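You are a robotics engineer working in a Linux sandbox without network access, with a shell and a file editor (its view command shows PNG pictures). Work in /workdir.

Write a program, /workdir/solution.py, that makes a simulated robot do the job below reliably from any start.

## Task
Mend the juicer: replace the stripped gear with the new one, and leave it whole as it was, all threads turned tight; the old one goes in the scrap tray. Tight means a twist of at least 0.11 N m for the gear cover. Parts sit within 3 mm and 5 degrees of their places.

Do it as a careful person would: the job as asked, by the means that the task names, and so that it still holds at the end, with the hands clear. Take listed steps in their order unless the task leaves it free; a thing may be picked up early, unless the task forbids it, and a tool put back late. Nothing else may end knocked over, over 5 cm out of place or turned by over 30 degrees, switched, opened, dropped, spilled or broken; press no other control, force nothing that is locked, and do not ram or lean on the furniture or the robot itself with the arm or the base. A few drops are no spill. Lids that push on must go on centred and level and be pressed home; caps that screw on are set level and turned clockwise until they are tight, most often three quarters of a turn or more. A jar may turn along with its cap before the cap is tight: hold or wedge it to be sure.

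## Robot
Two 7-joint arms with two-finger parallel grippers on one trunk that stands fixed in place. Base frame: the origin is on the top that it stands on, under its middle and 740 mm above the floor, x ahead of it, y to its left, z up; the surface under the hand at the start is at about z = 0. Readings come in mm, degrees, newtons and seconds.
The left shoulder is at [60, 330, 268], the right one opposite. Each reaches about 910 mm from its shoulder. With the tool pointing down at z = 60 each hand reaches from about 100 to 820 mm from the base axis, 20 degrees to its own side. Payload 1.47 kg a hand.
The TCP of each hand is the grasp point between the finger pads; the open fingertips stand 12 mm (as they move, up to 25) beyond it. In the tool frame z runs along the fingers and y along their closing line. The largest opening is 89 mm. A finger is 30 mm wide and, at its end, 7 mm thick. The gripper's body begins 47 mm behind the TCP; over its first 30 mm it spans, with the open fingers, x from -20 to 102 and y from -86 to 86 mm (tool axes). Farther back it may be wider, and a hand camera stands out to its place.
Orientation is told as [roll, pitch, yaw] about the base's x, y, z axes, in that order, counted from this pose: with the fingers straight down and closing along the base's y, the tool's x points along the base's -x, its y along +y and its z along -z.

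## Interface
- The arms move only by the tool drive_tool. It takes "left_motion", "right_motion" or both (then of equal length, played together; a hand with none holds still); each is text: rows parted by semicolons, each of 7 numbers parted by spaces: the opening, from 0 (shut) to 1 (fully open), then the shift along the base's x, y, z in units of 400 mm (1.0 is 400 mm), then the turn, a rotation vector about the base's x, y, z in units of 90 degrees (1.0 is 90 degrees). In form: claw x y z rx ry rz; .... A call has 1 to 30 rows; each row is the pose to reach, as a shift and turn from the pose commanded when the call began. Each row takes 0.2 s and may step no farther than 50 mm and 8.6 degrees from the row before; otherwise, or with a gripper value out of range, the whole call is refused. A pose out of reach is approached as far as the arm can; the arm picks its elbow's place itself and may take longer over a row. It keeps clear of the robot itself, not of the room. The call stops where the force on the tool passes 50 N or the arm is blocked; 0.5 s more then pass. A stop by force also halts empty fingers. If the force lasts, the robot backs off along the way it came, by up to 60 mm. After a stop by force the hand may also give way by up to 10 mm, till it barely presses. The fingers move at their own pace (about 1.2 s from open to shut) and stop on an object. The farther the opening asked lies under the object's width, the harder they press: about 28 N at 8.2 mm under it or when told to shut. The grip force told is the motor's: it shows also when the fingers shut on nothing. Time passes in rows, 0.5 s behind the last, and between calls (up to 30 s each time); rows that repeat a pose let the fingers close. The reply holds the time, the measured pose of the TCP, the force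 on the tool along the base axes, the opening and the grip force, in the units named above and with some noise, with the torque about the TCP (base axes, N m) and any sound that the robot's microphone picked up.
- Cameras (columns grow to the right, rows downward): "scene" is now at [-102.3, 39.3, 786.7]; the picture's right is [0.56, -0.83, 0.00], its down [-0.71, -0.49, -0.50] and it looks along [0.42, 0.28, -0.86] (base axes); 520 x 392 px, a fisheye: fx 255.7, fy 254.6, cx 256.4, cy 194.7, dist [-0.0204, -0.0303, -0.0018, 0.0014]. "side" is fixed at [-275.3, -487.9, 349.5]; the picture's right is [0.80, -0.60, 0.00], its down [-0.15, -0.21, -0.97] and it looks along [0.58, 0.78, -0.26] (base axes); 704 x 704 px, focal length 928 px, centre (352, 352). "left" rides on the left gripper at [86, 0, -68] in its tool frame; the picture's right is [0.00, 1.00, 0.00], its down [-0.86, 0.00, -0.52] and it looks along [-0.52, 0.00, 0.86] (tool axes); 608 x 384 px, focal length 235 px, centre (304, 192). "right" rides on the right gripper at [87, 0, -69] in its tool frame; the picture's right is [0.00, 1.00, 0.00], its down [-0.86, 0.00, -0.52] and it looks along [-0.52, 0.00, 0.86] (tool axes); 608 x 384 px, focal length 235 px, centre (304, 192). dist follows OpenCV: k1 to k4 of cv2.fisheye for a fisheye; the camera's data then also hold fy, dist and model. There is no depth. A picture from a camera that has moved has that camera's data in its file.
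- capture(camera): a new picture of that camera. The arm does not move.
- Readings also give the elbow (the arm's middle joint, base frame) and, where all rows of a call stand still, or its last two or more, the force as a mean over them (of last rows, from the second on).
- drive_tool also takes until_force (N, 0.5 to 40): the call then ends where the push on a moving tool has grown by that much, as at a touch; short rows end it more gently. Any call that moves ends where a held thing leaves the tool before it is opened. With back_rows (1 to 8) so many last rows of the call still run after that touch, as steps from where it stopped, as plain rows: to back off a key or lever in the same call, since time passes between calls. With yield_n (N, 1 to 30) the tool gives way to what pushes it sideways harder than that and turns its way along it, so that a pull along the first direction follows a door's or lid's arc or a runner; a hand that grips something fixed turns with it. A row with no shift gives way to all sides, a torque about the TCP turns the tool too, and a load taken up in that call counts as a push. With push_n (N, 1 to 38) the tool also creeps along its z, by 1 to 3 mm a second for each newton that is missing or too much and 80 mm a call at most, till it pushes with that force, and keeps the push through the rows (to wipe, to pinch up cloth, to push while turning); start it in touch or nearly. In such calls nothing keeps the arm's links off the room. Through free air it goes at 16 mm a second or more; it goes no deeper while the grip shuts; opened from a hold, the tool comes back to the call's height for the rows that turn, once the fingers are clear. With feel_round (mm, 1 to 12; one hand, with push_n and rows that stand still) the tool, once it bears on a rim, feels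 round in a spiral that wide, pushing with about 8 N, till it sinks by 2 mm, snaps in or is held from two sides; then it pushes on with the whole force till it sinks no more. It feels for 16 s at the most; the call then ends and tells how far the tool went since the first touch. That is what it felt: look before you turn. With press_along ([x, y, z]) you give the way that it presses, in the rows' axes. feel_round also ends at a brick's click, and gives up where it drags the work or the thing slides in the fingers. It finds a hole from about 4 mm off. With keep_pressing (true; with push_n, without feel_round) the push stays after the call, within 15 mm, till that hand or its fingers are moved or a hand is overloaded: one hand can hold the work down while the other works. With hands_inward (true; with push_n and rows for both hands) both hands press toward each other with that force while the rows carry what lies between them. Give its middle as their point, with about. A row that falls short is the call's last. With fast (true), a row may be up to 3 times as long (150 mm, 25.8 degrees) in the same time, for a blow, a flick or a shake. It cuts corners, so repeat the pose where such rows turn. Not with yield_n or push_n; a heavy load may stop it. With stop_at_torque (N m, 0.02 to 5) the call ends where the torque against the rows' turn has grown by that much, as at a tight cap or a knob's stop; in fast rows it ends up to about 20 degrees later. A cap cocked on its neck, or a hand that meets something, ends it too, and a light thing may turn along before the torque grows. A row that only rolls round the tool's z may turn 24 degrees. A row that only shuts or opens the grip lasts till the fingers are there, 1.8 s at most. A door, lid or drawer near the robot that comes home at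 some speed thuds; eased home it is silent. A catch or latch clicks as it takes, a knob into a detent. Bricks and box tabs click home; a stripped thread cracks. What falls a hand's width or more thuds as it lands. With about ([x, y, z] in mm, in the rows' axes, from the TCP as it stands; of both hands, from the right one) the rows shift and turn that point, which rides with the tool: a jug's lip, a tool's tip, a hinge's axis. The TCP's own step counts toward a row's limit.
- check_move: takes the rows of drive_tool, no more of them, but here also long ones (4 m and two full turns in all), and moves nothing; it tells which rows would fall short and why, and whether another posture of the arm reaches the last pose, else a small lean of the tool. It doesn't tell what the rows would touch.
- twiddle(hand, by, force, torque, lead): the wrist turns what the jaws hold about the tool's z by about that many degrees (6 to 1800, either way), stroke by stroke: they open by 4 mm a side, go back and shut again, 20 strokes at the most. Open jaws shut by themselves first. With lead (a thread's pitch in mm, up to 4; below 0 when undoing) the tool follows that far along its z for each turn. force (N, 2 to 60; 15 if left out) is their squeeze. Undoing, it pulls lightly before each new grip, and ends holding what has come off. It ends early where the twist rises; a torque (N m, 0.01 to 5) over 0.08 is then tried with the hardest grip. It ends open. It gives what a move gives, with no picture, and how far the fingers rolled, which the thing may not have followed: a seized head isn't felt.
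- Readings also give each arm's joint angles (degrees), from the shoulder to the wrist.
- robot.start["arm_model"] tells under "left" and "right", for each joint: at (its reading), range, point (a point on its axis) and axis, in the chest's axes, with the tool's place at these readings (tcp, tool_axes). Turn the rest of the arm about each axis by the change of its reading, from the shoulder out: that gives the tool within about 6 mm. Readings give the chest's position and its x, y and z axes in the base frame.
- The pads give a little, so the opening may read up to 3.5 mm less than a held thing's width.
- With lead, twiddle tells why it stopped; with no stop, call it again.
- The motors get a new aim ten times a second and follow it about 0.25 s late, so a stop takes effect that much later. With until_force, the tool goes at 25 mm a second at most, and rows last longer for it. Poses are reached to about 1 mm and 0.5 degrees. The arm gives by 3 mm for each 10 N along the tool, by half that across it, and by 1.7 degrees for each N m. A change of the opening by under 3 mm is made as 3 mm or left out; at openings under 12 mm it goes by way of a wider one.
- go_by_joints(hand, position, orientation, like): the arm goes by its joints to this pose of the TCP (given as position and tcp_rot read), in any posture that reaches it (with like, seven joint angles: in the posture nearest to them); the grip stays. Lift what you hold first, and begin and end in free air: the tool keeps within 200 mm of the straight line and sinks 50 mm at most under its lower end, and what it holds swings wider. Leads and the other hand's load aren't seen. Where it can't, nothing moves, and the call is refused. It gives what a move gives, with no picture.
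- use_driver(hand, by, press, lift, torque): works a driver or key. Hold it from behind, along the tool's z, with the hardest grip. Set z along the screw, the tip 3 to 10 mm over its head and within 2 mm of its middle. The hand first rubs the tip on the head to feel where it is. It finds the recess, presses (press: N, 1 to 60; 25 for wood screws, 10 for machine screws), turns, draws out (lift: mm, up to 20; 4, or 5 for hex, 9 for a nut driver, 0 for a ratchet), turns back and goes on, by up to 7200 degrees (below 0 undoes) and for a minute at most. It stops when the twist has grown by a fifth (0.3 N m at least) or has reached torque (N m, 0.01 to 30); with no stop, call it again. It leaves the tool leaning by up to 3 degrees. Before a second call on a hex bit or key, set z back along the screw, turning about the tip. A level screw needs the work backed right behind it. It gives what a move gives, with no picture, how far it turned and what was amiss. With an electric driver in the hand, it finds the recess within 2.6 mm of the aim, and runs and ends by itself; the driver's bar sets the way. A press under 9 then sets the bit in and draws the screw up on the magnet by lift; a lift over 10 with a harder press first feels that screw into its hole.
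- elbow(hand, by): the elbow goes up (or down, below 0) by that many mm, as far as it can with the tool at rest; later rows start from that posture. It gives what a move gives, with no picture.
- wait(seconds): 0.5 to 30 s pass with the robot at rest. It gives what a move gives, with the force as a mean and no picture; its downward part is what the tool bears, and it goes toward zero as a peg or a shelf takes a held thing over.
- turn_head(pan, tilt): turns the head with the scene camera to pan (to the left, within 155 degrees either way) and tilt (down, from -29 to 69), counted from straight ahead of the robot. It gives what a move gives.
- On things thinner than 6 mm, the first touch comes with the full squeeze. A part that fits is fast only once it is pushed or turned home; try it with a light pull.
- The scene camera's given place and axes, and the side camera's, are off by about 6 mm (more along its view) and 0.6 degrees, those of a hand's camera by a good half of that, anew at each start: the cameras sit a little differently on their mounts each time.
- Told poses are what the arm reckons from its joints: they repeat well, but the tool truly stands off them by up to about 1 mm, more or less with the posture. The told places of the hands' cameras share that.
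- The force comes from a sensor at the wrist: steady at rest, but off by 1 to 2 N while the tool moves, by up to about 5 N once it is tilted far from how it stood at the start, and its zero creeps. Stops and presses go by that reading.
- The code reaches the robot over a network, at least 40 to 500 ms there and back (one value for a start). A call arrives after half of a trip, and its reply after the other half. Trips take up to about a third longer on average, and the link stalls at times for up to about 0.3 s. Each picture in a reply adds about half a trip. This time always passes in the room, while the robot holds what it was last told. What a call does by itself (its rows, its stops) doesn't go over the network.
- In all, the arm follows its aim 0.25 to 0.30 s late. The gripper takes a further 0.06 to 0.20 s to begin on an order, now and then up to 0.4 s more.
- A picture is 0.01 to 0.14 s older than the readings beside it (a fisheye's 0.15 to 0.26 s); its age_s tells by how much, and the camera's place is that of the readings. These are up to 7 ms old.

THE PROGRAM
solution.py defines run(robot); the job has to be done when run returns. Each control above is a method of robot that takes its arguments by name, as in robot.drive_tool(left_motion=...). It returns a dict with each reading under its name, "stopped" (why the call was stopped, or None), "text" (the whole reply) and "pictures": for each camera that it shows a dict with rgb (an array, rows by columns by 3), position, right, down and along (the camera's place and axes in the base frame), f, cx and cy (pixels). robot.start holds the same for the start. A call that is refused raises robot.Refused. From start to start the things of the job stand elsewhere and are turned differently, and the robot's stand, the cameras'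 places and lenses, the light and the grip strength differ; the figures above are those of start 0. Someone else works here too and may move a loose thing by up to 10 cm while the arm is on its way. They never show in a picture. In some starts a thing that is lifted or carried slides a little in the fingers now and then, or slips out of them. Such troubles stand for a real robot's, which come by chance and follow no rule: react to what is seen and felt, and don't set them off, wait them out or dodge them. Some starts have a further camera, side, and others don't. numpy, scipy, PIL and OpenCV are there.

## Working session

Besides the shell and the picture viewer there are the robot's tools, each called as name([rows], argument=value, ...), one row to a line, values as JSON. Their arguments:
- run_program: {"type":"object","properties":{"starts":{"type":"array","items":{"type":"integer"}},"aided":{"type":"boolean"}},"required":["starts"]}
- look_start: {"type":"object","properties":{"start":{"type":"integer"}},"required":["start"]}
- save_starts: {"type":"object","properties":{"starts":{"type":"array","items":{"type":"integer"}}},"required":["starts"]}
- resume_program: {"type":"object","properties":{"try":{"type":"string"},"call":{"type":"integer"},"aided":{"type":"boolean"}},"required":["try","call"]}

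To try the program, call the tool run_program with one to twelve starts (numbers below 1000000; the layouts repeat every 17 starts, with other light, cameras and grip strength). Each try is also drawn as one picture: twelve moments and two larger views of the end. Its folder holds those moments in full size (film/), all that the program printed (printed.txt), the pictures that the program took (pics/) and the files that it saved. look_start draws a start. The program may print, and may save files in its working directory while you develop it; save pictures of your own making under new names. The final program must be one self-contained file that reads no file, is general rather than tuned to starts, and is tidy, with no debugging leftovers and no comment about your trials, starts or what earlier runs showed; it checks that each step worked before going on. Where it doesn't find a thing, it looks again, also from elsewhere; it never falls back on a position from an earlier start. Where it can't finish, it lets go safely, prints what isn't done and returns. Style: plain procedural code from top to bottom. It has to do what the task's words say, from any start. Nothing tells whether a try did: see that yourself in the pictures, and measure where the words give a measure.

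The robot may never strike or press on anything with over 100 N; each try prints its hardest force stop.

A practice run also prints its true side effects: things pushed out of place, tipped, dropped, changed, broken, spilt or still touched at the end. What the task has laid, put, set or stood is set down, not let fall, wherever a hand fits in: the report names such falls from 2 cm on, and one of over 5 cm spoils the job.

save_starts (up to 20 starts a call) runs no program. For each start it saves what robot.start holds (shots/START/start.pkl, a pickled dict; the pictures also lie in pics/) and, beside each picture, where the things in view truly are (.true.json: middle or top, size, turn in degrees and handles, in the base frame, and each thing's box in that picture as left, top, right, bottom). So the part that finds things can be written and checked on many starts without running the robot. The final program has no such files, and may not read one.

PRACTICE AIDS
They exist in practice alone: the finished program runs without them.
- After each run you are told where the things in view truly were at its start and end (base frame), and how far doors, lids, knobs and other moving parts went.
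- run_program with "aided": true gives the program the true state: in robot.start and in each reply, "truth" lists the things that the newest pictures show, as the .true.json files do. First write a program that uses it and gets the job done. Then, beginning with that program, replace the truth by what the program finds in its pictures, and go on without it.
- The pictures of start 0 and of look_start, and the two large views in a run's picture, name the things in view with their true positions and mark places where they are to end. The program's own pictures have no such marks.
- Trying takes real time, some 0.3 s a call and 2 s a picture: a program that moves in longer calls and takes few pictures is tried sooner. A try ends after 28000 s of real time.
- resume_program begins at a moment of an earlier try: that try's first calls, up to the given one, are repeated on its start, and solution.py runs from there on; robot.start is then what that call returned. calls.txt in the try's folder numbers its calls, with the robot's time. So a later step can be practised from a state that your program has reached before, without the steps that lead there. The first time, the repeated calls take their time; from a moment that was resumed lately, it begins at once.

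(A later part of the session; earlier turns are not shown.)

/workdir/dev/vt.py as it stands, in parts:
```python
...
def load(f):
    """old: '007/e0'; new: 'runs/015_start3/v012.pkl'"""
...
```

View /workdir/pics/a.png

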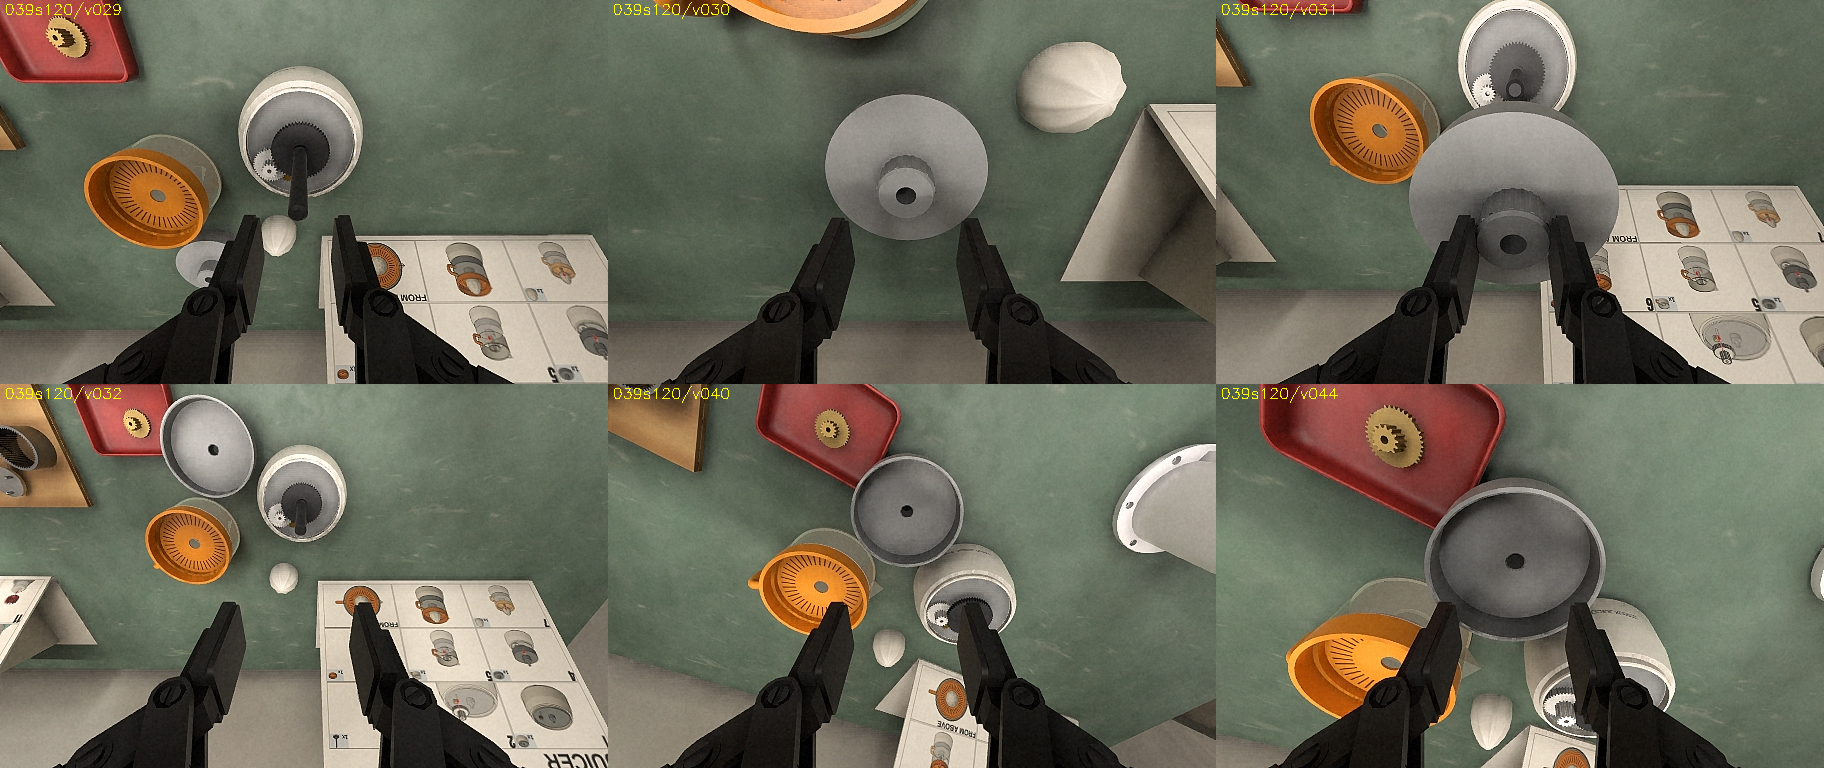

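```bash
cd /workdir && grep -l "leant on\|hardest press" runs/0[2-3]*/log.txt; grep -h "leant on" runs/039_start116/log.txt | cut -c1-200; python - <<'E'
import pickle,glob
for f in sorted(glob.glob('/workdir/runs/039_start116/v0[12]*.pkl'))[8:22]:
    p=pickle.load(open(f,'rb')); n=p['now']
    print(f[-8:],p['stack'][-1][:20],n['right_position'],n['right_tcp_rot'][2],n['right_elbow'],n['right_joint angles'])
for r in ('031_start99',):
  for f in sorted(glob.glob('/workdir/runs/%s/v0[12]*.pkl'%r))[10:18]:
    p=pickle.load(open(f,'rb')); n=p['now']
    print(r,f[-8:],p['stack'][-1][:20],n['right_position'],n['right_tcp_rot'][2],n['right_elbow'],n['right_joint angles'])
E
```

```text
runs/025_start48/log.txt
runs/031_start99/log.txt
runs/039_start116/log.txt
      #149 t260.4 drive ((right_motion 20)) [115.8, -72.2, 167.4] [-0.4, -0.4, -105.0] F [-0.1, -0.1, -0.4] M [0.01, -0.03, 0.0] w 13.2 J7 -18.8 the right upper arm leant on something, up to 62 N | ha
      #172 t301.1 drive ((right_motion 25)) [109.8, -78.4, 165.1] [0.3, 0.2, -104.9] F [-0.5, -0.1, -0.1] M [0.01, -0.07, -0.01] w 13.2 J7 -17.9 the right upper arm leant on something, up to 34 N | ha
      #195 t345.5 drive ((right_motion 25)) [132.4, -71.4, 137.9] [-0.3, 0.2, -104.8] F [-0.5, -0.4, -0.1] M [0.05, -0.08, 0.0] w 13.2 J7 -33.1 the right upper arm leant on something, up to 43 N | har
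      #218 t386.4 drive ((right_motion 25)) [132.3, -71.0, 138.7] [-0.3, 0.3, -104.4] F [-0.7, -0.1, -0.4] M [0.01, -0.11, -0.01] w 13.2 J7 -33.2 the right upper arm leant on something, up to 46 N | h
v018.pkl examine drive gear [406.9, -54.7, 219.1] -0.3 [83.0, -311.9, 564.1] [38.8, -4.4, -0.4, 123.4, 0.2, 61.0, -141.5]
v019.pkl examine drive gear [260.9, -19.8, 148.9] -0.2 [41.1, -335.0, 565.0] [45.8, -13.2, 11.3, 144.6, 3.2, 48.2, -125.1]
v020.pkl examine old gear [382.2, -32.0, 164.7] -0.2 [94.1, -297.9, 562.0] [38.8, -1.2, 3.8, 129.3, 0.3, 52.1, -137.3]
v021.pkl find_again old gear [544.8, -80.1, 330.1] -75.2 [172.0, -285.0, 540.1] [16.3, 14.0, 13.1, 83.1, -3.2, 83.3, -75.4]
v022.pkl examine old gear [544.5, -79.8, 102.6] -75.2 [213.0, -273.8, 517.0] [16.1, 23.2, 12.3, 108.6, -6.5, 48.9, -73.1]
v023.pkl examine base [406.2, -54.4, 160.3] 0.0 [99.1, -298.0, 560.8] [12.4, -0.4, 26.0, 129.2, 0.3, 51.0, -141.7]
v024.pkl examine old gear [546.2, -79.4, 102.6] -75.2 [214.9, -276.1, 516.1] [15.1, 23.6, 13.4, 108.2, -7.0, 49.0, -72.7]
v025.pkl find_again old gear [544.9, -80.4, 330.1] 165.3 [178.1, -295.1, 539.2] [6.1, 14.9, 25.4, 83.0, -6.3, 83.6, 46.2]
v026.pkl examine old gear [544.3, -79.7, 102.8] -75.3 [233.9, -313.0, 509.0] [-4.6, 27.2, 35.7, 108.2, -20.1, 50.9, -63.8]
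v027.pkl examine base [406.3, -54.2, 159.3] -0.2 [99.0, -297.0, 560.9] [-20.0, -0.4, 58.5, 129.2, 0.5, 51.0, -141.6]
v028.pkl examine old gear [545.3, -80.4, 102.6] -75.2 [236.0, -317.1, 508.1] [-6.3, 27.8, 37.4, 108.0, -21.1, 51.1, -63.4]
v029.pkl find_again old gear [545.1, -80.6, 330.0] -74.8 [186.1, -307.0, 537.2] [-4.6, 16.9, 38.8, 82.8, -10.5, 84.2, -71.1]
031_start99 v020.pkl examine drive gear [405.8, -53.1, 218.9] 0.0 [80.1, -307.9, 564.0] [25.3, -4.6, 13.1, 123.6, 1.2, 60.8, -142.3]
031_start99 v021.pkl examine drive gear [259.8, -18.9, 148.7] 0.0 [30.0, -326.0, 564.1] [34.3, -13.8, 22.7, 144.3, 7.0, 48.7, -128.3]
031_start99 v022.pkl examine old gear [381.2, -31.0, 165.3] 0.0 [91.9, -297.9, 561.9] [27.3, -1.4, 15.6, 129.4, 0.5, 52.0, -137.4]
031_start99 v023.pkl put_in_tray  [135.0, -87.0, 169.8] -90.0 [-113.9, -423.9, 490.0] [37.0, -49.9, 34.0, 160.7, 27.8, 66.4, -41.5]
031_start99 v024.pkl examine old gear [128.5, -54.5, 107.1] -89.9 [-72.0, -375.9, 531.1] [34.7, -34.3, 45.1, 161.9, 32.3, 48.6, -38.4]
031_start99 v025.pkl examine new gear [134.9, 80.8, 103.5] -89.9 [89.1, -274.0, 559.0] [13.7, 3.9, 65.9, 137.6, -5.1, 41.2, -6.7]
031_start99 v026.pkl look_at_seat 0.00 14 [466.3, -53.2, 160.2] -0.2 [162.9, -311.0, 547.1] [-11.3, 12.5, 47.8, 118.0, -11.3, 54.2, -137.2]
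031_start99 v027.pkl examine new gear [381.2, -30.7, 162.6] 0.1 [88.9, -293.2, 562.2] [-9.5, -2.0, 52.2, 129.7, 1.9, 51.5, -138.6]
```

View /workdir/runs/039_start116/film.png

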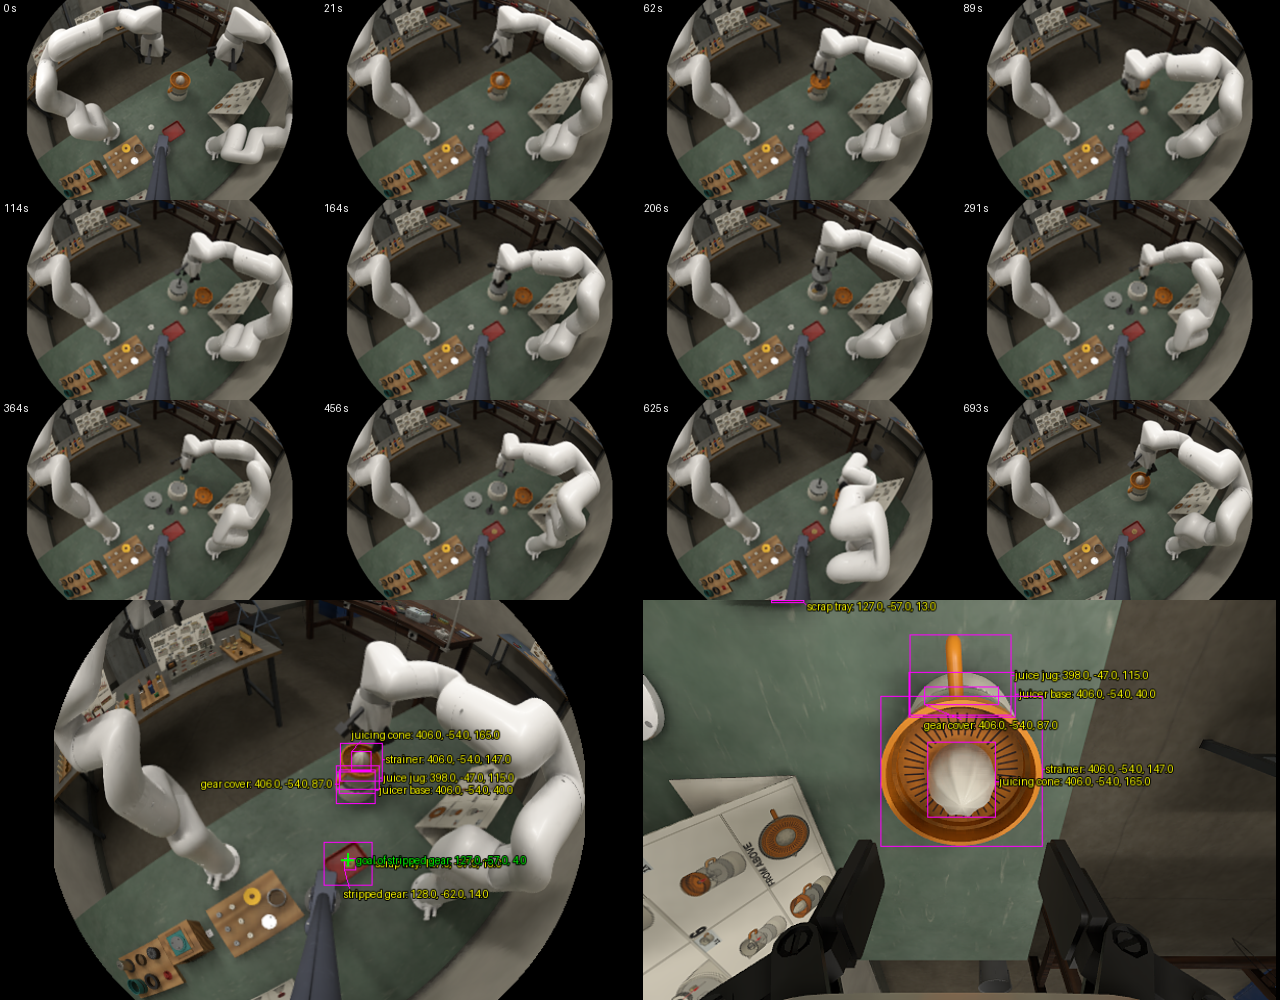

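```bash
cd /workdir && grep -h "leant on" runs/025_start48/log.txt runs/031_start99/log.txt | cut -c1-230; grep -n -m2 -B3 "hardest press" runs/031_start99/log.txt | cut -c1-260; cat > dev/elbow.py <<'E'
import pickle,glob,sys,numpy as np,collections
SH={'left':np.array([60,330.]),'right':np.array([60,-330.])}
A=[]
for d in sorted(sum([glob.glob('runs/%s'%a) for a in sys.argv[1:]],[])):
    for f in sorted(glob.glob(d+'/v*.pkl')):
        p=pickle.load(open(f,'rb')); n=p['now']; h=n['hand']
        t=np.array(n[h+'_position']); e=np.array(n[h+'_elbow'])[:2]-SH[h]; r=t[:2]-SH[h]; R=np.linalg.norm(r); u=r/R
        A.append((R,t[2],e@u,u[0]*e[1]-u[1]*e[0],np.linalg.norm(e),int(d.split('start')[1])%17,h,p['stack'][-1][:18] if p['stack'] else ''))
B=np.array([a[:6] for a in A])
for lo in range(160,460,20):
    k=(B[:,0]>=lo)&(B[:,0]<lo+20)
    if k.any(): print(lo,k.sum(),'along',np.round(np.percentile(B[k,2],[0,50,100])),'|side|',np.round(np.percentile(abs(B[k,3]),[50,100])),'dist',np.round(np.percentile(B[k,4],[50,100])))
c=collections.Counter((a[5],a[6],a[7],int(a[0]//20*20)) for a in A if a[0]<310)
for k in sorted(c): print(k,c[k])
E
python dev/elbow.py '031_*' '038_*' '039_*'
```

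```text
         #76 t101.4 drive ((right_motion 20)) [284.4, -228.5, 307.8] [-0.4, 0.4, -43.9] F [0.3, -0.1, 0.0] M [0.02, 0.05, 0.0] w 69.5 J7 -89.3 the right upper arm leant on something, up to 60 N | hardest press of base, trunk or ar
         #110 t142.8 drive ((right_motion 19)) [284.0, -219.8, 283.3] [-0.2, 0.1, -46.1] F [0.2, -0.1, -0.2] M [0.01, 0.04, 0.0] w 69.5 J7 -82.3 the right upper arm leant on something, up to 74 N | hardest press of base, trunk or 
         #133 t172.9 drive ((right_motion 18)) [287.2, -225.9, 281.9] [-0.4, 0.2, -44.6] F [0.1, 0.0, 0.1] M [0.0, 0.02, 0.0] w 69.5 J7 -89.2 the right upper arm leant on something, up to 48 N | hardest press of base, trunk or arm
      #156 t256.3 drive ((right_motion 18)) [135.0, -87.0, 169.8] [0.0, 0.1, -90.0] F [-0.1, 0.4, -0.2] M [-0.06, 0.0, -0.01] w 13.1 J7 -41.5 the right upper arm leant on something, up to 7 N
180 4 along [-194. -174. -166.] |side| [209. 239.] dist [272. 291.]
200 3 along [-214. -213. -207.] |side| [22. 44.] dist [215. 218.]
220 6 along [-196. -167. -144.] |side| [ 53. 220.] dist [186. 263.]
240 6 along [-172. -118.  -42.] |side| [178. 266.] dist [210. 278.]
260 12 along [-143. -100.  -75.] |side| [ 76. 139.] dist [132. 158.]
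280 19 along [-121.  -78.  -60.] |side| [ 68. 166.] dist [124. 180.]
300 32 along [-112.  -84.  -39.] |side| [ 60. 238.] dist [ 93. 241.]
320 32 along [-95. -53. -17.] |side| [ 77. 185.] dist [ 95. 192.]
340 60 along [-84. -40.  15.] |side| [ 76. 262.] dist [ 85. 262.]
360 62 along [-63. -29.  23.] |side| [ 18. 138.] dist [ 41. 144.]
380 45 along [-44.  -5.  43.] |side| [ 18. 131.] dist [ 39. 131.]
400 105 along [-26.  34.  70.] |side| [ 15. 228.] dist [ 46. 238.]
420 91 along [-6. 32. 79.] |side| [  7. 200.] dist [ 43. 211.]
440 105 along [13. 53. 95.] |side| [  4. 197.] dist [ 57. 210.]
(0, 'right', 'examine old gear', 300) 2
(0, 'right', 'put_in_tray ', 280) 2
(1, 'right', 'examine old gear', 300) 1
(1, 'right', 'put_in_tray ', 280) 1
(1, 'right', 'put_in_tray ', 300) 1
(2, 'right', 'examine new gear', 260) 1
(2, 'right', 'examine new gear', 280) 1
(2, 'right', 'examine old gear', 180) 2
(2, 'right', 'put_in_tray ', 200) 1
(2, 'right', 'put_in_tray ', 220) 1
(2, 'right', 'survey ', 240) 1
(3, 'right', 'examine old gear', 300) 1
(3, 'right', 'put_in_tray ', 280) 3
(4, 'right', 'examine old gear', 300) 1
(4, 'right', 'put_in_tray ', 280) 1
(5, 'left', 'examine cover', 280) 4
(6, 'left', 'examine old gear', 280) 1
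(6, 'left', 'examine old gear', 300) 1
(6, 'left', 'put_in_tray ', 280) 1
(6, 'left', 'put_in_tray ', 300) 1
(7, 'right', 'examine new gear', 280) 1
(7, 'right', 'examine old gear', 220) 1
(7, 'right', 'put_in_tray ', 240) 1
(9, 'right', 'put_in_tray ', 300) 1
(10, 'right', 'examine old gear', 220) 2
(10, 'right', 'put_in_tray ', 200) 2
(11, 'right', 'examine new gear', 260) 2
(11, 'right', 'examine old gear', 180) 2
(11, 'right', 'put_in_tray ', 220) 2
(11, 'right', 'survey ', 300) 1
(12, 'right', 'examine cover', 260) 2
(12, 'right', 'examine new gear', 260) 2
(12, 'right', 'over_handle ', 300) 1
(13, 'left', 'examine old gear', 280) 2
(13, 'left', 'put_in_tray ', 260) 1
(13, 'left', 'put_in_tray ', 300) 1
(14, 'right', 'examine cone', 300) 4
(14, 'right', 'examine old gear', 260) 1
(14, 'right', 'examine old gear', 280) 1
(14, 'right', 'put_in_tray ', 240) 2
(14, 'right', 'survey ', 300) 2
(15, 'left', 'calibrate old gear', 300) 2
(15, 'right', 'examine drive gear', 300) 4
(15, 'right', 'examine new gear', 240) 2
(16, 'right', 'examine cover', 260) 2
(16, 'right', 'examine jug', 260) 1
(16, 'right', 'over_handle ', 280) 1
```

```bash
cd /workdir; ls; ls src dev | head -100; wc -l src/*.py; cat build.sh
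```

```text
build.sh
dev
pics
runs
shots
solution.py
src
start0
dev:
axial.py
baseyaw.py
cal0.npy
col.py
col2.py
col3.py
dims.py
e1.py
e10.py
e11.py
e12.py
e13.py
e14.py
e15.py
e2.py
e3.py
e4.py
e5.py
e6.py
e7.py
e8.py
e9.py
ed.py
elbow.py
final_032.py
hooks.py
inject.py
knock.py
lg.sh
lib0.py
mont.py
part.sh
pinall.py
pinerr.py
pinshow.py
seat.py
show.py
slides.py
slips.py
src_v5_030
stress.py
stress2.py
t1.py
t10.py
t2.py
t3.py
t4.py
t5.py
t6.py
t7.py
t8.py
t9.py
tight.py
tints.py
unwrap.py
vt.py

src:
00_head.py
10_motion.py
20_vision.py
30_room.py
40_finding.py
50_job.py
   92 src/00_head.py
  159 src/10_motion.py
  202 src/20_vision.py
  287 src/30_room.py
  271 src/40_finding.py
  562 src/50_job.py
 1573 total
#!/bin/bash
cd /workdir; cat src/*.py > solution.py; [ "$1" = final ] || cat dev/hooks.py >> solution.py; [ "$1" = inject ] && { cat dev/inject.py >> solution.py; echo "INJ.update($2)" >> solution.py; }; python -m pyflakes solution.py 2>/dev/null | head; python -c "import ast;ast.parse(open('solution.py').read())"; wc -l solution.py
```

```bash
cd /workdir; cat src/00_head.py src/10_motion.py src/30_room.py
```

```text
"""Mends the juicer: takes it apart, swaps the stripped gear for the new one and builds it up again.

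Lengths are in mm, angles in degrees, places in the robot's base frame. A part's place is that of its
foot: the middle of its underside.
"""
import cv2
import numpy as np
from scipy import ndimage
from scipy.optimize import least_squares
from scipy.spatial.transform import Rotation

# seat: height of the foot on the juicer; slack: how far over it a touch still counts as home.
# grip: height of the TCP over the foot. opening and width: the fingers before and after they shut.
# patch: colour, radius and height of the part seen from above. shape: contours as (sign, rings); each is
# the outline of its rings (radius, height), lighter (1) or darker (-1) than what lies around, or either (0).
PARTS = {
    'base': dict(radius=68, height=81, seat=0, opening=22, patch=('grey', 64, 45),
                 shape=[(1, [(67.6, 3), (68, 12), (65, 45), (59.5, 62), (54.5, 67)]), (-1, [(52.1, 66.6)])]),
    'old gear': dict(radius=17, height=19, seat=62, grip=31, opening=22, width=13.3, patch=('yellow', 16, 8)),
    'new gear': dict(radius=17, height=19, seat=62, slack=9, grip=31, opening=22, width=13.3,
                     patch=('white', 16, 8)),
    'drive gear': dict(radius=27, height=104, seat=70, slack=6, grip=62, opening=36, width=12, patch=('dark', 26, 6),
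                       shape=[(0, [(27.3, 2), (27.3, 7)]), (-1, [(5.6, 14), (5.6, 98), (3, 104)])]),
    'cover': dict(radius=59, height=49, seat=62, slack=10, grip=64, opening=54, width=38.7, patch=('grey', 59, 20),
                  shape=[(0, [(59.1, 25.8)]), (-1, [(6.8, 49)])]),
    'jug': dict(radius=62, height=72, seat=89, slack=24, grip=45, opening=36, width=10.8, patch=('orange', 61, 66),
                shape=[(0, [(61.5, 52), (61.4, 71.8)]), (-1, [(57.2, 70.8)])]),
    'cone': dict(radius=27, height=52, seat=139, slack=10, grip=28, opening=70, width=54, patch=('grey', 27, 18),
                 shape=[(0, [(27.4, 1), (27.1, 16), (23.7, 28), (16.6, 40), (7.8, 49), (1, 52)])]),
    'tray': dict(radius=72, height=25, patch=('red', 55, 14)),
}
SMALL_GEARS = ('old gear', 'new gear')
ASSEMBLY = ('new gear', 'drive gear', 'cover', 'jug', 'cone')
BORE_HEIGHT = 18.6          # of a small gear's top
PIN_RADIUS = 34.0           # from the juicer's axis to the small gear's pin, over which the jug's handle belongs
PINION_ANGLE = 36.7         # round the juicer's axis from that pin to the motor's pinion
HANDLE_LINE = ((72, 41), (77, 41), (82, 40), (87, 38), (91, 35), (94, 30), (95, 24))
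HANDLE_GRIP = 86.0          # from the jug's axis to where its handle is held
SPOUT = 64.0                # from the jug's axis to the middle of its spout, opposite the handle
COVER_GRIP = 128.5          # lowest TCP at the cover's knob that keeps the palm off the shaft
THREAD_LEAD = 3.0
THREAD_TURN = 540.0
THREAD_PUSH = 3.0           # N
TIGHT = 0.11                # N m
GIVE = 0.25                 # mm by which the hand yields to each newton that pushes it sideways
TRAY_FLOOR = 4.0
SLIDE = 20.0                # how far a part may sink in the fingers and still be held

FULL_OPENING = 88.8
SHOULDER = {'left': np.array([60.0, 330.0, 0.0]), 'right': np.array([60.0, -330.0, 0.0])}
INWARD = {'left': -1, 'right': 1}
LOOKOUTS = ((35, 420, 0), (5, 400, -45), (60, 450, 45), (-25, 400, 0))      # the arm's swing and reach, the head's pan
LEVELS = (0, 30, 55, 85, 120, 165, 220, 280)
CELL = 5.0
LEAN = -25.0                # the tool's pitch for things that an upright hand does not reach
PITCH_PACE = 4.0

NOW = {}        # the robot, its newest readings and the hand at work
AIM = {}        # for each hand: the commanded place, orientation, pitch, unwound yaw and opening
MOUNT = {}      # for each camera: its offset and turn on its mount
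ROOM = {}       # what is known of the free space over the table
PLACES = {}     # for each thing: where its foot was last seen or put
BUILT = []      # the parts that sit on the juicer, from the base up
HELD = {}       # the part in the hand and its foot in tool axes
JOB = {}        # how far the work has come


class Trouble(Exception):
    """A step did not work."""


def wrap(angle):
    return (angle + 180) % 360 - 180


def heading(angle):
    return np.array([np.cos(np.radians(angle)), np.sin(np.radians(angle)), 0.0])


def bearing(start, end):
    offset = np.asarray(end) - start
    return np.degrees(np.arctan2(offset[..., 1], offset[..., 0]))


def apart(one, other):
    return np.linalg.norm((np.asarray(one) - other)[..., :2], axis=-1)


def at_height(place, z):
    return np.array([place[0], place[1], z], float)


# ---------------------------------------------------------------- arms

def order(control, **arguments):
    """Calls a control of the robot and keeps its readings."""
    try:
        reply = getattr(NOW['robot'], control)(**arguments)
    except NOW['robot'].Refused as refusal:
        raise Trouble('the robot refused a move: %s' % refusal)
    NOW.update({key: value for key, value in reply.items() if key.startswith(('left_', 'right_', 'head'))})
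    return reply


def orientation(roll, pitch, yaw):
    return Rotation.from_euler('xyz', [roll, pitch, yaw], degrees=True).as_matrix() @ np.diag([-1.0, 1.0, -1.0])


def tool_pose(hand):
    return np.array(NOW[hand + '_position'], float), orientation(*NOW[hand + '_tcp_rot'])


def fingertip(opening):
    """How far the fingertips stand beyond the TCP."""
    return np.sqrt(55 ** 2 - (opening / 2 - 9) ** 2) - 30


def trust_readings(hand, share=1.0):
    """Moves the hand's commanded pose, as this program reckons it, toward the measured one."""
    aim = AIM[hand]
    place, turn = tool_pose(hand)
    slip = Rotation.from_matrix(turn @ aim['turn'].T).as_rotvec()
    aim['place'] = aim['place'] + share * (place - aim['place'])
    aim['turn'] = Rotation.from_rotvec(share * slip).as_matrix() @ aim['turn']
    aim['yaw'] += share * wrap(NOW[hand + '_tcp_rot'][2] - aim['yaw'])


def wrist_angle(hand, place, yaw):
    """About where the last joint stands with the tool at this place and yaw."""
    swing = wrap(bearing(SHOULDER[hand], place) - bearing(SHOULDER[hand], AIM[hand]['place']))
    return wrap(INWARD[hand] * NOW[hand + '_joint angles'][6] + swing - yaw + AIM[hand]['yaw'])


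def unwound(hand, place, yaw):
    """The same yaw, counted so that the wrist gets there within its range."""
    swing = wrap(bearing(SHOULDER[hand], place) - bearing(SHOULDER[hand], AIM[hand]['place']))
    return AIM[hand]['yaw'] + INWARD[hand] * NOW[hand + '_joint angles'][6] + swing - wrist_angle(hand, place, yaw)


def steps_through(hand, stops, pace, turn_pace):
    """Cuts the way through these (place, yaw) into steps of at most that many mm and degrees."""
    place, yaw = AIM[hand]['place'], AIM[hand]['yaw']
    steps = []
    for next_place, next_yaw in stops:
        count = int(np.ceil(max(np.linalg.norm(next_place - place) / pace, abs(next_yaw - yaw) / turn_pace) - 0.01))
        steps += [(place + (next_place - place) * i / count, yaw + (next_yaw - yaw) * i / count)
                  for i in range(1, count + 1)]
        place, yaw = next_place, next_yaw
    return steps or [(place, yaw)]


def present_pitch(hand):
    return np.degrees(np.arcsin(np.clip(AIM[hand]['turn'][2, 0], -1, 1)))


def motion_rows(hand, steps, opening):
    aim = AIM[hand]
    rows, pitch = [], present_pitch(hand)
    for place, yaw in steps:
        pitch += np.clip(aim['pitch'] - pitch, -PITCH_PACE, PITCH_PACE)
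        turn = Rotation.from_matrix(orientation(0, pitch, yaw) @ aim['turn'].T).as_rotvec(degrees=True)
        numbers = np.r_[min(opening / FULL_OPENING, 1), (place - aim['place']) / 400, turn / 90]
        rows.append(' '.join('%.5f' % number for number in numbers))
    return {hand + '_motion': '; '.join(rows)}


def drive(stops, opening=None, pace=35.0, turn_pace=7.5, settle=1, **options):
    """Moves the working hand through these (place, yaw). Gives why it stopped short, or None."""
    hand = NOW['hand']
    aim = AIM[hand]
    aim['opening'] = aim['opening'] if opening is None else opening
    steps = steps_through(hand, stops, pace, turn_pace)
    steps += steps[-1:] * max(settle, int(abs(aim['pitch'] - present_pitch(hand)) / PITCH_PACE) + 1 - len(steps))
    while steps:
        count = min(len(steps), 30)
        while abs(steps[count - 1][1] - aim['yaw']) > 175:
            count -= 1
        reply = order('drive_tool', **motion_rows(hand, steps[:count], aim['opening']), **options)
        (place, yaw), steps = steps[count - 1], steps[count:]
        (reached, turned), turn = tool_pose(hand), orientation(0, aim['pitch'], yaw)
        short = 'out of reach' in reply['text'] and (
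            np.linalg.norm(reached - place) > 3 or np.linalg.norm(turned - turn) > 0.075)
        if reply['stopped'] and 'until_force' in options:
            aim.update(place=at_height(place, reached[2]), turn=turn, yaw=yaw)
            if apart(reached, place) > 3:
                trust_readings(hand)
        elif reply['stopped'] or short or 'feel_round' in options:
            trust_readings(hand)
        else:
            aim.update(place=at_height(place, reached[2]) if 'push_n' in options else place, turn=turn, yaw=yaw)
            trust_readings(hand, 0.25)
        if reply['stopped'] or short:
            return reply['stopped'] or 'out of reach'
    return None


def set_height(z, **options):
    aim = AIM[NOW['hand']]
    return drive([(at_height(aim['place'], z), aim['yaw'])], **options)


def feel_down(z, pace=2.5, force=3.0):
    """Lowers the hand to z, or till it touches something. Gives why it stopped, or None."""
    return set_height(z, pace=pace, until_force=force, settle=0)


def set_fingers(opening):
    set_height(AIM[NOW['hand']]['place'][2], opening=opening)
    return NOW[NOW['hand'] + '_width']


def set_pitch(pitch):
    """Leans the tool about the line along which its fingers close; below 0 the camera sinks."""
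    aim = AIM[NOW['hand']]
    aim['pitch'] = pitch
    if set_height(aim['place'][2]):
        raise Trouble('the hand cannot lean here')


def hand_height():
    return NOW[NOW['hand'] + '_position'][2]


def first_refused(stops, opening):
    """The number of the first of these stops that the arm would not get to, or None."""
    hand = NOW['hand']
    steps = steps_through(hand, stops, 1e4, 80)
    aim = AIM[hand]
    rows = ['%.4f %.5f %.5f %.5f 0 0 %.5f' % (min(opening / FULL_OPENING, 1), *(place - aim['place']) / 400,
                                              (yaw - aim['yaw']) / 90) for place, yaw in steps]
    text = order('check_move', **{hand + '_motion': '; '.join(rows)})['text']
    if 'fall short' not in text:
        return None
    row = int(text.split('row ')[1].replace(',', ' ').split()[0])
    return next((i for i in range(len(stops)) if len(steps_through(hand, stops[:i + 1], 1e4, 80)) >= row), 0)


def go_to_posture(hand, joints):
    """Brings an arm into a posture by its joints."""
    model = NOW['arm_model'][hand]
    place, turn = np.array(model['tcp'], float), np.array(model['tool_axes'], float).T
    for i in reversed(range(7)):
        axis = np.array(model['axis'][i]) / np.linalg.norm(model['axis'][i])
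        swing = Rotation.from_rotvec(axis * (joints[i] - model['at'][i]), degrees=True).as_matrix()
        place, turn = model['point'][i] + swing @ (place - model['point'][i]), swing @ turn
    angles = Rotation.from_matrix(turn @ orientation(0, 0, 0)).as_euler('xyz', degrees=True)
    order('go_by_joints', hand=hand, position=(place + NOW['chest position']).tolist(),
          orientation=angles.tolist(), like=[float(angle) for angle in joints])
    trust_readings(hand)




# ---------------------------------------------------------------- free space

def carve(view):
    """Nothing stands in a line of sight that ends on bare table: that bounds the height of things under it."""
    bare = cv2.morphologyEx(view['is']['table'] * view['clear'], cv2.MORPH_OPEN, np.ones((3, 3), np.uint8))
    pieces, _ = ndimage.label(bare)
    bare = bare * (np.bincount(pieces.ravel())[pieces] > 400)
    for z in LEVELS[:-1]:
        if z < view['at'][2] - 20:
            free = sample(bare, project(view, ROOM['grid'] + [0, 0, z])) > 0.99
            ROOM['top'][free] = np.minimum(ROOM['top'][free], z)
    ROOM.pop('gaps', None)


def signed_distance(free):
    inside, outside = (cv2.distanceTransform(side.astype(np.uint8), cv2.DIST_L2, 5) for side in (free, ~free))
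    return np.clip(inside - outside, -200, 200) * CELL


def room_gaps():
    """For each level, the distance to things that may be taller; last, the distance to the table's edge."""
    if 'gaps' not in ROOM:
        top = ROOM['top']
        pieces, count = ndimage.label(top == 0)
        large = np.flatnonzero(np.bincount(pieces.ravel())[1:] * CELL ** 2 > 15000) + 1
        table = np.zeros(top.shape, np.uint8)
        if len(large):
            corners = np.argwhere(np.isin(pieces, large))[:, ::-1].astype(np.int32)
            cv2.fillConvexPoly(table, cv2.convexHull(corners), 1)
        table, known = table > 0, np.zeros(top.shape, bool)
        for place, radius in ROOM['known']:
            known |= apart(ROOM['grid'], place) < radius
        layers = [((top == 0) | known) & table] + [(top <= z) | known | ~table for z in LEVELS[1:]] + [table]
        ROOM['gaps'] = np.array([signed_distance(layer) for layer in layers])
    return ROOM['gaps']


def gap_at(layer, points):
    cells = np.round((points[..., :2] - ROOM['grid'][0, 0, :2]) / CELL).astype(int).clip(0, len(ROOM['grid']) - 1)
    return room_gaps()[layer, cells[..., 0], cells[..., 1]]


def clearance(points, ignore=()):
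    """The level distance from points to the nearest thing that may reach up to them."""
    gap = gap_at(np.searchsorted(LEVELS, points[..., 2], 'right').clip(1, len(LEVELS)) - 1, points)
    posts = [(place, PARTS[name]['radius'], place[2] + PARTS[name]['height'] + 10)
             for name, place in PLACES.items() if name not in ignore and name != HELD.get('name')]
    if 'handle' in JOB and 'jug' in PLACES and 'jug' not in ignore and HELD.get('name') != 'jug':
        posts += [(PLACES['jug'] + out * heading(JOB['handle']), 16, PLACES['jug'][2] + 60)
                  for out in (HANDLE_GRIP, -SPOUT)]
    pan = heading(NOW['head pan, tilt'][0])
    posts += [(np.zeros(3), 50, 75), (55 * pan, 32, 110), (-75 * pan, 40, 110), (-15 * pan, 35, np.inf)]
    posts += [(shoulder, 70, np.inf) for shoulder in SHOULDER.values()]
    for place, radius, top in posts:
        gap = np.where(points[..., 2] < top, np.minimum(gap, apart(points, place) - radius), gap)
    return gap


def tool_points(places, yaws, points):
    """Where points given in tool axes lie with the hand at these poses."""
    x, y, z = (np.array(points, float) @ orientation(0, AIM[NOW['hand']]['pitch'], 0).T).T
    cos, sin = np.cos(np.radians(yaws))[..., None], np.sin(np.radians(yaws))[..., None]
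    return places[..., None, :] + np.stack(np.broadcast_arrays(x * cos - y * sin, x * sin + y * cos, z), -1)


def hand_discs(places, yaws, opening):
    """The underside of the hand, and of what it holds, at these poses: middles of level discs, and radii."""
    discs = [(0, 0, -47, 50), (55, 0, -47, 25), (82, 0, -47, 25), (0, 0, -150, 50), (0, 0, -250, 50)]
    for side in (-1, 1):
        discs += [(0, side * (opening / 2 + 3), fingertip(opening), 17), (0, side * (opening / 2 + 24), -15, 20)]
    if HELD:
        discs.append((*HELD['foot'] + [0, 0, SLIDE], PARTS[HELD['name']]['radius']))
    if HELD.get('name') == 'jug':
        discs.append((*HELD['foot'] + [np.sign(HELD['foot'][0]) * SPOUT, 0, SLIDE - 30], 16))
    discs = np.array(discs, float)
    return tool_points(places, yaws, discs[:, :3]), discs[:, 3]


def hand_clearance(places, yaws, opening, ignore=()):
    middles, radii = hand_discs(places, yaws, opening)
    return (clearance(middles, ignore) - radii).min(-1)


def pose_cost(places, yaws, opening, ignore=()):
    """How unfit these poses are: near things or the other arm, over the table's edge, far round or far out."""
    hand = NOW['hand']
    middles, radii = hand_discs(places, yaws, opening)
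    near = np.maximum(25 - hand_clearance(places, yaws, opening, ignore), 0)
    over = np.maximum(20 - (gap_at(-1, middles) - radii).min(-1), 0)
    body = tool_points(places, yaws, [(0, -86, -60), (0, 86, -60), (102, 0, -60), (0, 0, -250)])
    cramped = np.maximum(150 - apart(body, SHOULDER[other_hand()]), 0).sum(-1)
    twist = abs(wrist_angle(hand, places, yaws))
    stretch = np.maximum(places[:, 2] - highest_reach(hand, body[:, 3]), 0)
    costs = near + near ** 2 / 10 + 0.4 * over + 0.5 * cramped + twist / 30 + np.maximum(twist - 140, 0) + 5 * stretch
    for pitch, place, yaw in AIM[hand]['beyond reach']:
        costs += 500 * (pitch == AIM[hand]['pitch']) * (apart(places, place) < 60) * (abs(wrap(yaws - yaw)) < 25)
    return np.where(near < 60, costs, np.inf)


def highest_reach(hand, place):
    return 21 + np.sqrt(np.maximum(640 ** 2 - (apart(place, SHOULDER[hand]) - 76) ** 2, 0))


def route(place, yaw, opening):
    """Stops that lead to a pose over the things between. A held part is carried no higher than need be."""
    hand = NOW['hand']
    here, yaw_here = AIM[hand]['place'], AIM[hand]['yaw']
    yaw = unwound(hand, place, yaw)
    legs = int(np.clip(np.ceil(max(apart(here, place) / 32, abs(yaw - yaw_here) / 22)), 1, 10))
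    line, yaws = np.linspace(here, place, 4 * legs + 1), np.linspace(yaw_here, yaw, 4 * legs + 1)
    lowest = min(here[2], place[2])
    heights = np.arange(lowest, max(lowest, min(highest_reach(hand, line).min(), 380)) + 1, 8)
    ways = np.array([line * [1, 1, 0] + [0, 0, z] for z in heights])
    gaps = hand_clearance(ways, yaws, max(opening, AIM[hand]['opening']))
    needed = heights[np.argmax(gaps >= np.minimum(gaps.max(0) - 2, 14), axis=0)]
    needed = ndimage.maximum_filter1d(needed, 9)[::4]
    if not HELD:
        needed = np.maximum(needed, line[::4, 2])
    needed = np.minimum(np.maximum.accumulate(needed), np.maximum.accumulate(needed[::-1])[::-1])
    needed[[0, -1]] = np.maximum(needed[[0, -1]], line[[0, -1], 2])
    return [(at_height(stop, z), turn) for stop, z, turn in zip(line[::4], needed, yaws[::4])] + [(place, yaw)]


def hand_opening():
    return PARTS[HELD['name']]['width'] if HELD else AIM[NOW['hand']]['opening']


def note_beyond_reach(place, yaw):
    aim = AIM[NOW['hand']]
    aim['beyond reach'].append((aim['pitch'], place, yaw))


def hard_to_reach(places, margin=0.0):
    """Whether the working hand has to lean to get down at these places."""
    hand = NOW['hand']
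    refusals = sum(apart(places, where) < 20 + margin for pitch, where, _ in AIM[hand]['beyond reach'] if not pitch)
    return ((apart(places, SHOULDER[other_hand()]) < 170 + margin) | (apart(places, SHOULDER[hand]) > 680 - margin)
            | (refusals > 1))


def back_off():
    """Moves a hand that is near the other arm's shoulder straight away from it, if that way is free."""
    aim, shoulder = AIM[NOW['hand']], SHOULDER[other_hand()]
    for rise in (0, 40):
        away = at_height(70 * heading(bearing(shoulder, aim['place'])), rise)
        way = np.linspace(aim['place'], aim['place'] + away, 8)
        gaps = hand_clearance(way + [0, 0, SLIDE if HELD else 0], np.array(aim['yaw']), hand_opening())
        if apart(aim['place'], shoulder) < 240 and gaps.min() > min(gaps[0], 0) - 2:
            drive([(way[-1], aim['yaw'])])
            return


def travel(place, yaw, opening=None, leeway=0.0):
    """Brings the working hand to a pose, or within leeway of it, over whatever lies between."""
    stopped = drive(route(place, yaw, opening or hand_opening()), opening)
    if stopped == 'out of reach':
        if np.linalg.norm(AIM[NOW['hand']]['place'] - place) < leeway:
            return
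        note_beyond_reach(place, yaw)
        back_off()
    if stopped:
        raise Trouble('the hand was stopped on its way: ' + stopped)


def turning_cost(yaws, liked):
    turns = abs(wrap(yaws - liked))
    return turns / 25 + 3 * (turns > 1)


def choose_pose(options, over, opening, ignore=(), extra_cost=0.0):
    """The best of these (place, yaw) that the arm can come down to from that height, or None."""
    places, yaws = (np.array(column, float) for column in zip(*options))
    costs = pose_cost(places, yaws, opening, ignore) + extra_cost
    for _ in range(6):
        best = np.argmin(costs)
        if not np.isfinite(costs[best]):
            break
        stops = route(at_height(places[best], over or places[best][2]), yaws[best], opening)
        if first_refused(stops + [(places[best], stops[-1][1])], opening) is None:
            return places[best], yaws[best]
        costs[(apart(places, places[best]) < 60) & (abs(wrap(yaws - yaws[best])) < 25)] = np.inf
    return None


def draw_back():
    """Draws the hand into open space before the arm's shoulder: first straight, then turning."""
    hand = NOW['hand']
    aim = AIM[hand]
    middle = (aim['place'] + SHOULDER[hand] + 420 * heading(INWARD[hand] * 40)) / 2
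    middle = at_height(middle, max(hand_height(), 280))
    back_off()
    drive(route(middle, aim['yaw'], hand_opening()))
    drive([(aim['place'], unwound(hand, middle, bearing(SHOULDER[hand], middle) + 180))])


def clear_the_way(place):
    """Turns the head's foot away from a place near it, and draws the hand back."""
    draw_back()
    side = bearing(np.zeros(3), place)
    if apart(place, np.zeros(3)) < 220 and abs(wrap(side - NOW['head pan, tilt'][0])) < 65:
        order('turn_head', pan=float(side - np.sign(side) * 75), tilt=60.0)


def lean_to(pitch):
    if AIM[NOW['hand']]['pitch'] != pitch:
        draw_back()
        set_pitch(pitch)


def reach_pose(options, over, opening, ignore=(), extra_cost=0.0):
    """Like choose_pose, but makes room if there is no way at first."""
    pose = choose_pose(options, over, opening, ignore, extra_cost)
    if pose is None:
        clear_the_way(options[0][0])
        pose = choose_pose(options, over, opening, ignore, extra_cost)
    if pose is None:
        note_beyond_reach(*options[0])
        raise Trouble('the hand cannot get there')
    return pose


def hand_place(foot, yaw):
    """Where the TCP has to be for the held part's foot to be at this place."""
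    return foot - orientation(0, AIM[NOW['hand']]['pitch'], yaw) @ HELD['foot']


def free_spots(name):
    """Poses that set the held part down on bare table, and what speaks against each."""
    hand, part = NOW['hand'], PARTS[name]
    feet = ROOM['grid'][::3, ::3].reshape(-1, 3)
    room = clearance(feet) - part['radius']
    for other, space in (('base', 85), ('new gear', 55), ('old gear', 55), ('tray', 75)):
        if other in PLACES and other != name:
            room = np.minimum(room, apart(feet, PLACES[other]) - space - part['radius'])
    hands = SHOULDER if name in SMALL_GEARS or hand != JOB['main hand'] else [hand]
    reach = np.array([apart(feet, SHOULDER[each]) for each in hands])
    fit = (room > 6) & (reach > 260).all(0) & (reach < 640).all(0) & (feet[:, 0] > 60) & ~hard_to_reach(feet, 30)
    feet, room = feet[fit], room[fit]
    if not len(feet):
        raise Trouble('no bare table in reach for the ' + name)
    here = AIM[hand]['place']
    shares = np.linspace(0.15, 1, 18)[:, None]
    way = clearance(at_height(here, 190) + (feet - at_height(here, 0))[:, None] * shares, list(PLACES)).min(1)
    costs = (1.5 * np.maximum(30 - room, 0) + apart(feet, PLACES['base']) / 12
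             + 0.6 * np.maximum(part['radius'] + 45 - way, 0) + 0.2 * np.maximum(130 - gap_at(-1, feet), 0))
    options, extra = [], []
    for i in np.argsort(costs)[:250]:
        for yaw in AIM[hand]['yaw'] + np.arange(-150, 181, 30):
            place = hand_place(feet[i], yaw)
            if 250 < apart(place, SHOULDER[hand]) < 640:
                options.append((place + [0, 0, 0.5], yaw))
                extra.append(costs[i] + abs(wrap(yaw - AIM[hand]['yaw'])) / 20)
    return options, np.array(extra)


def other_hand():
    return 'left' if NOW['hand'] == 'right' else 'right'


def park(hand):
    """Lifts an arm high to its own side and turns its shoulder's housing away from the work."""
    working, NOW['hand'] = NOW.get('hand'), hand
    outward = -INWARD[hand] * bearing(SHOULDER[hand], AIM[hand]['place'])
    high = at_height(SHOULDER[hand] + 340 * heading(-INWARD[hand] * outward), 580)
    aim = AIM[hand]
    drive([(at_height(aim['place'], max(aim['place'][2], min(380, highest_reach(hand, aim['place'])))), aim['yaw']),
           (high, aim['yaw'])], pace=45)
    swings = np.arange(outward, 76, 5)
    tips = np.array([SHOULDER[hand] + 350 * heading(-INWARD[hand] * swing) for swing in swings]).reshape(-1, 3)
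    outward = max(swings[(gap_at(-1, tips) > 90) | (swings < 15)], default=outward)
    wrist = np.clip(NOW[hand + '_joint angles'][6], -160, 160)
    go_to_posture(hand, [-150, 5, min(150 - outward, 170), 52, 0, 128, wrist])
    NOW['hand'] = working


def change_hands():
    """Parks the working arm and brings the other one out."""
    lean_to(0.0)
    park(NOW['hand'])
    hand = NOW['hand'] = other_hand()
    joints = NOW[hand + '_joint angles']
    go_to_posture(hand, [joints[0] + joints[2], -8, 0, 62, 0, 127, joints[6]])
    front = at_height(SHOULDER[hand] + 400 * heading(INWARD[hand] * 30), 380)
    yaw = unwound(hand, front, bearing(SHOULDER[hand], front) + 180)
    drive([(at_height(front, 540), yaw), (front, yaw)], pace=45)
```

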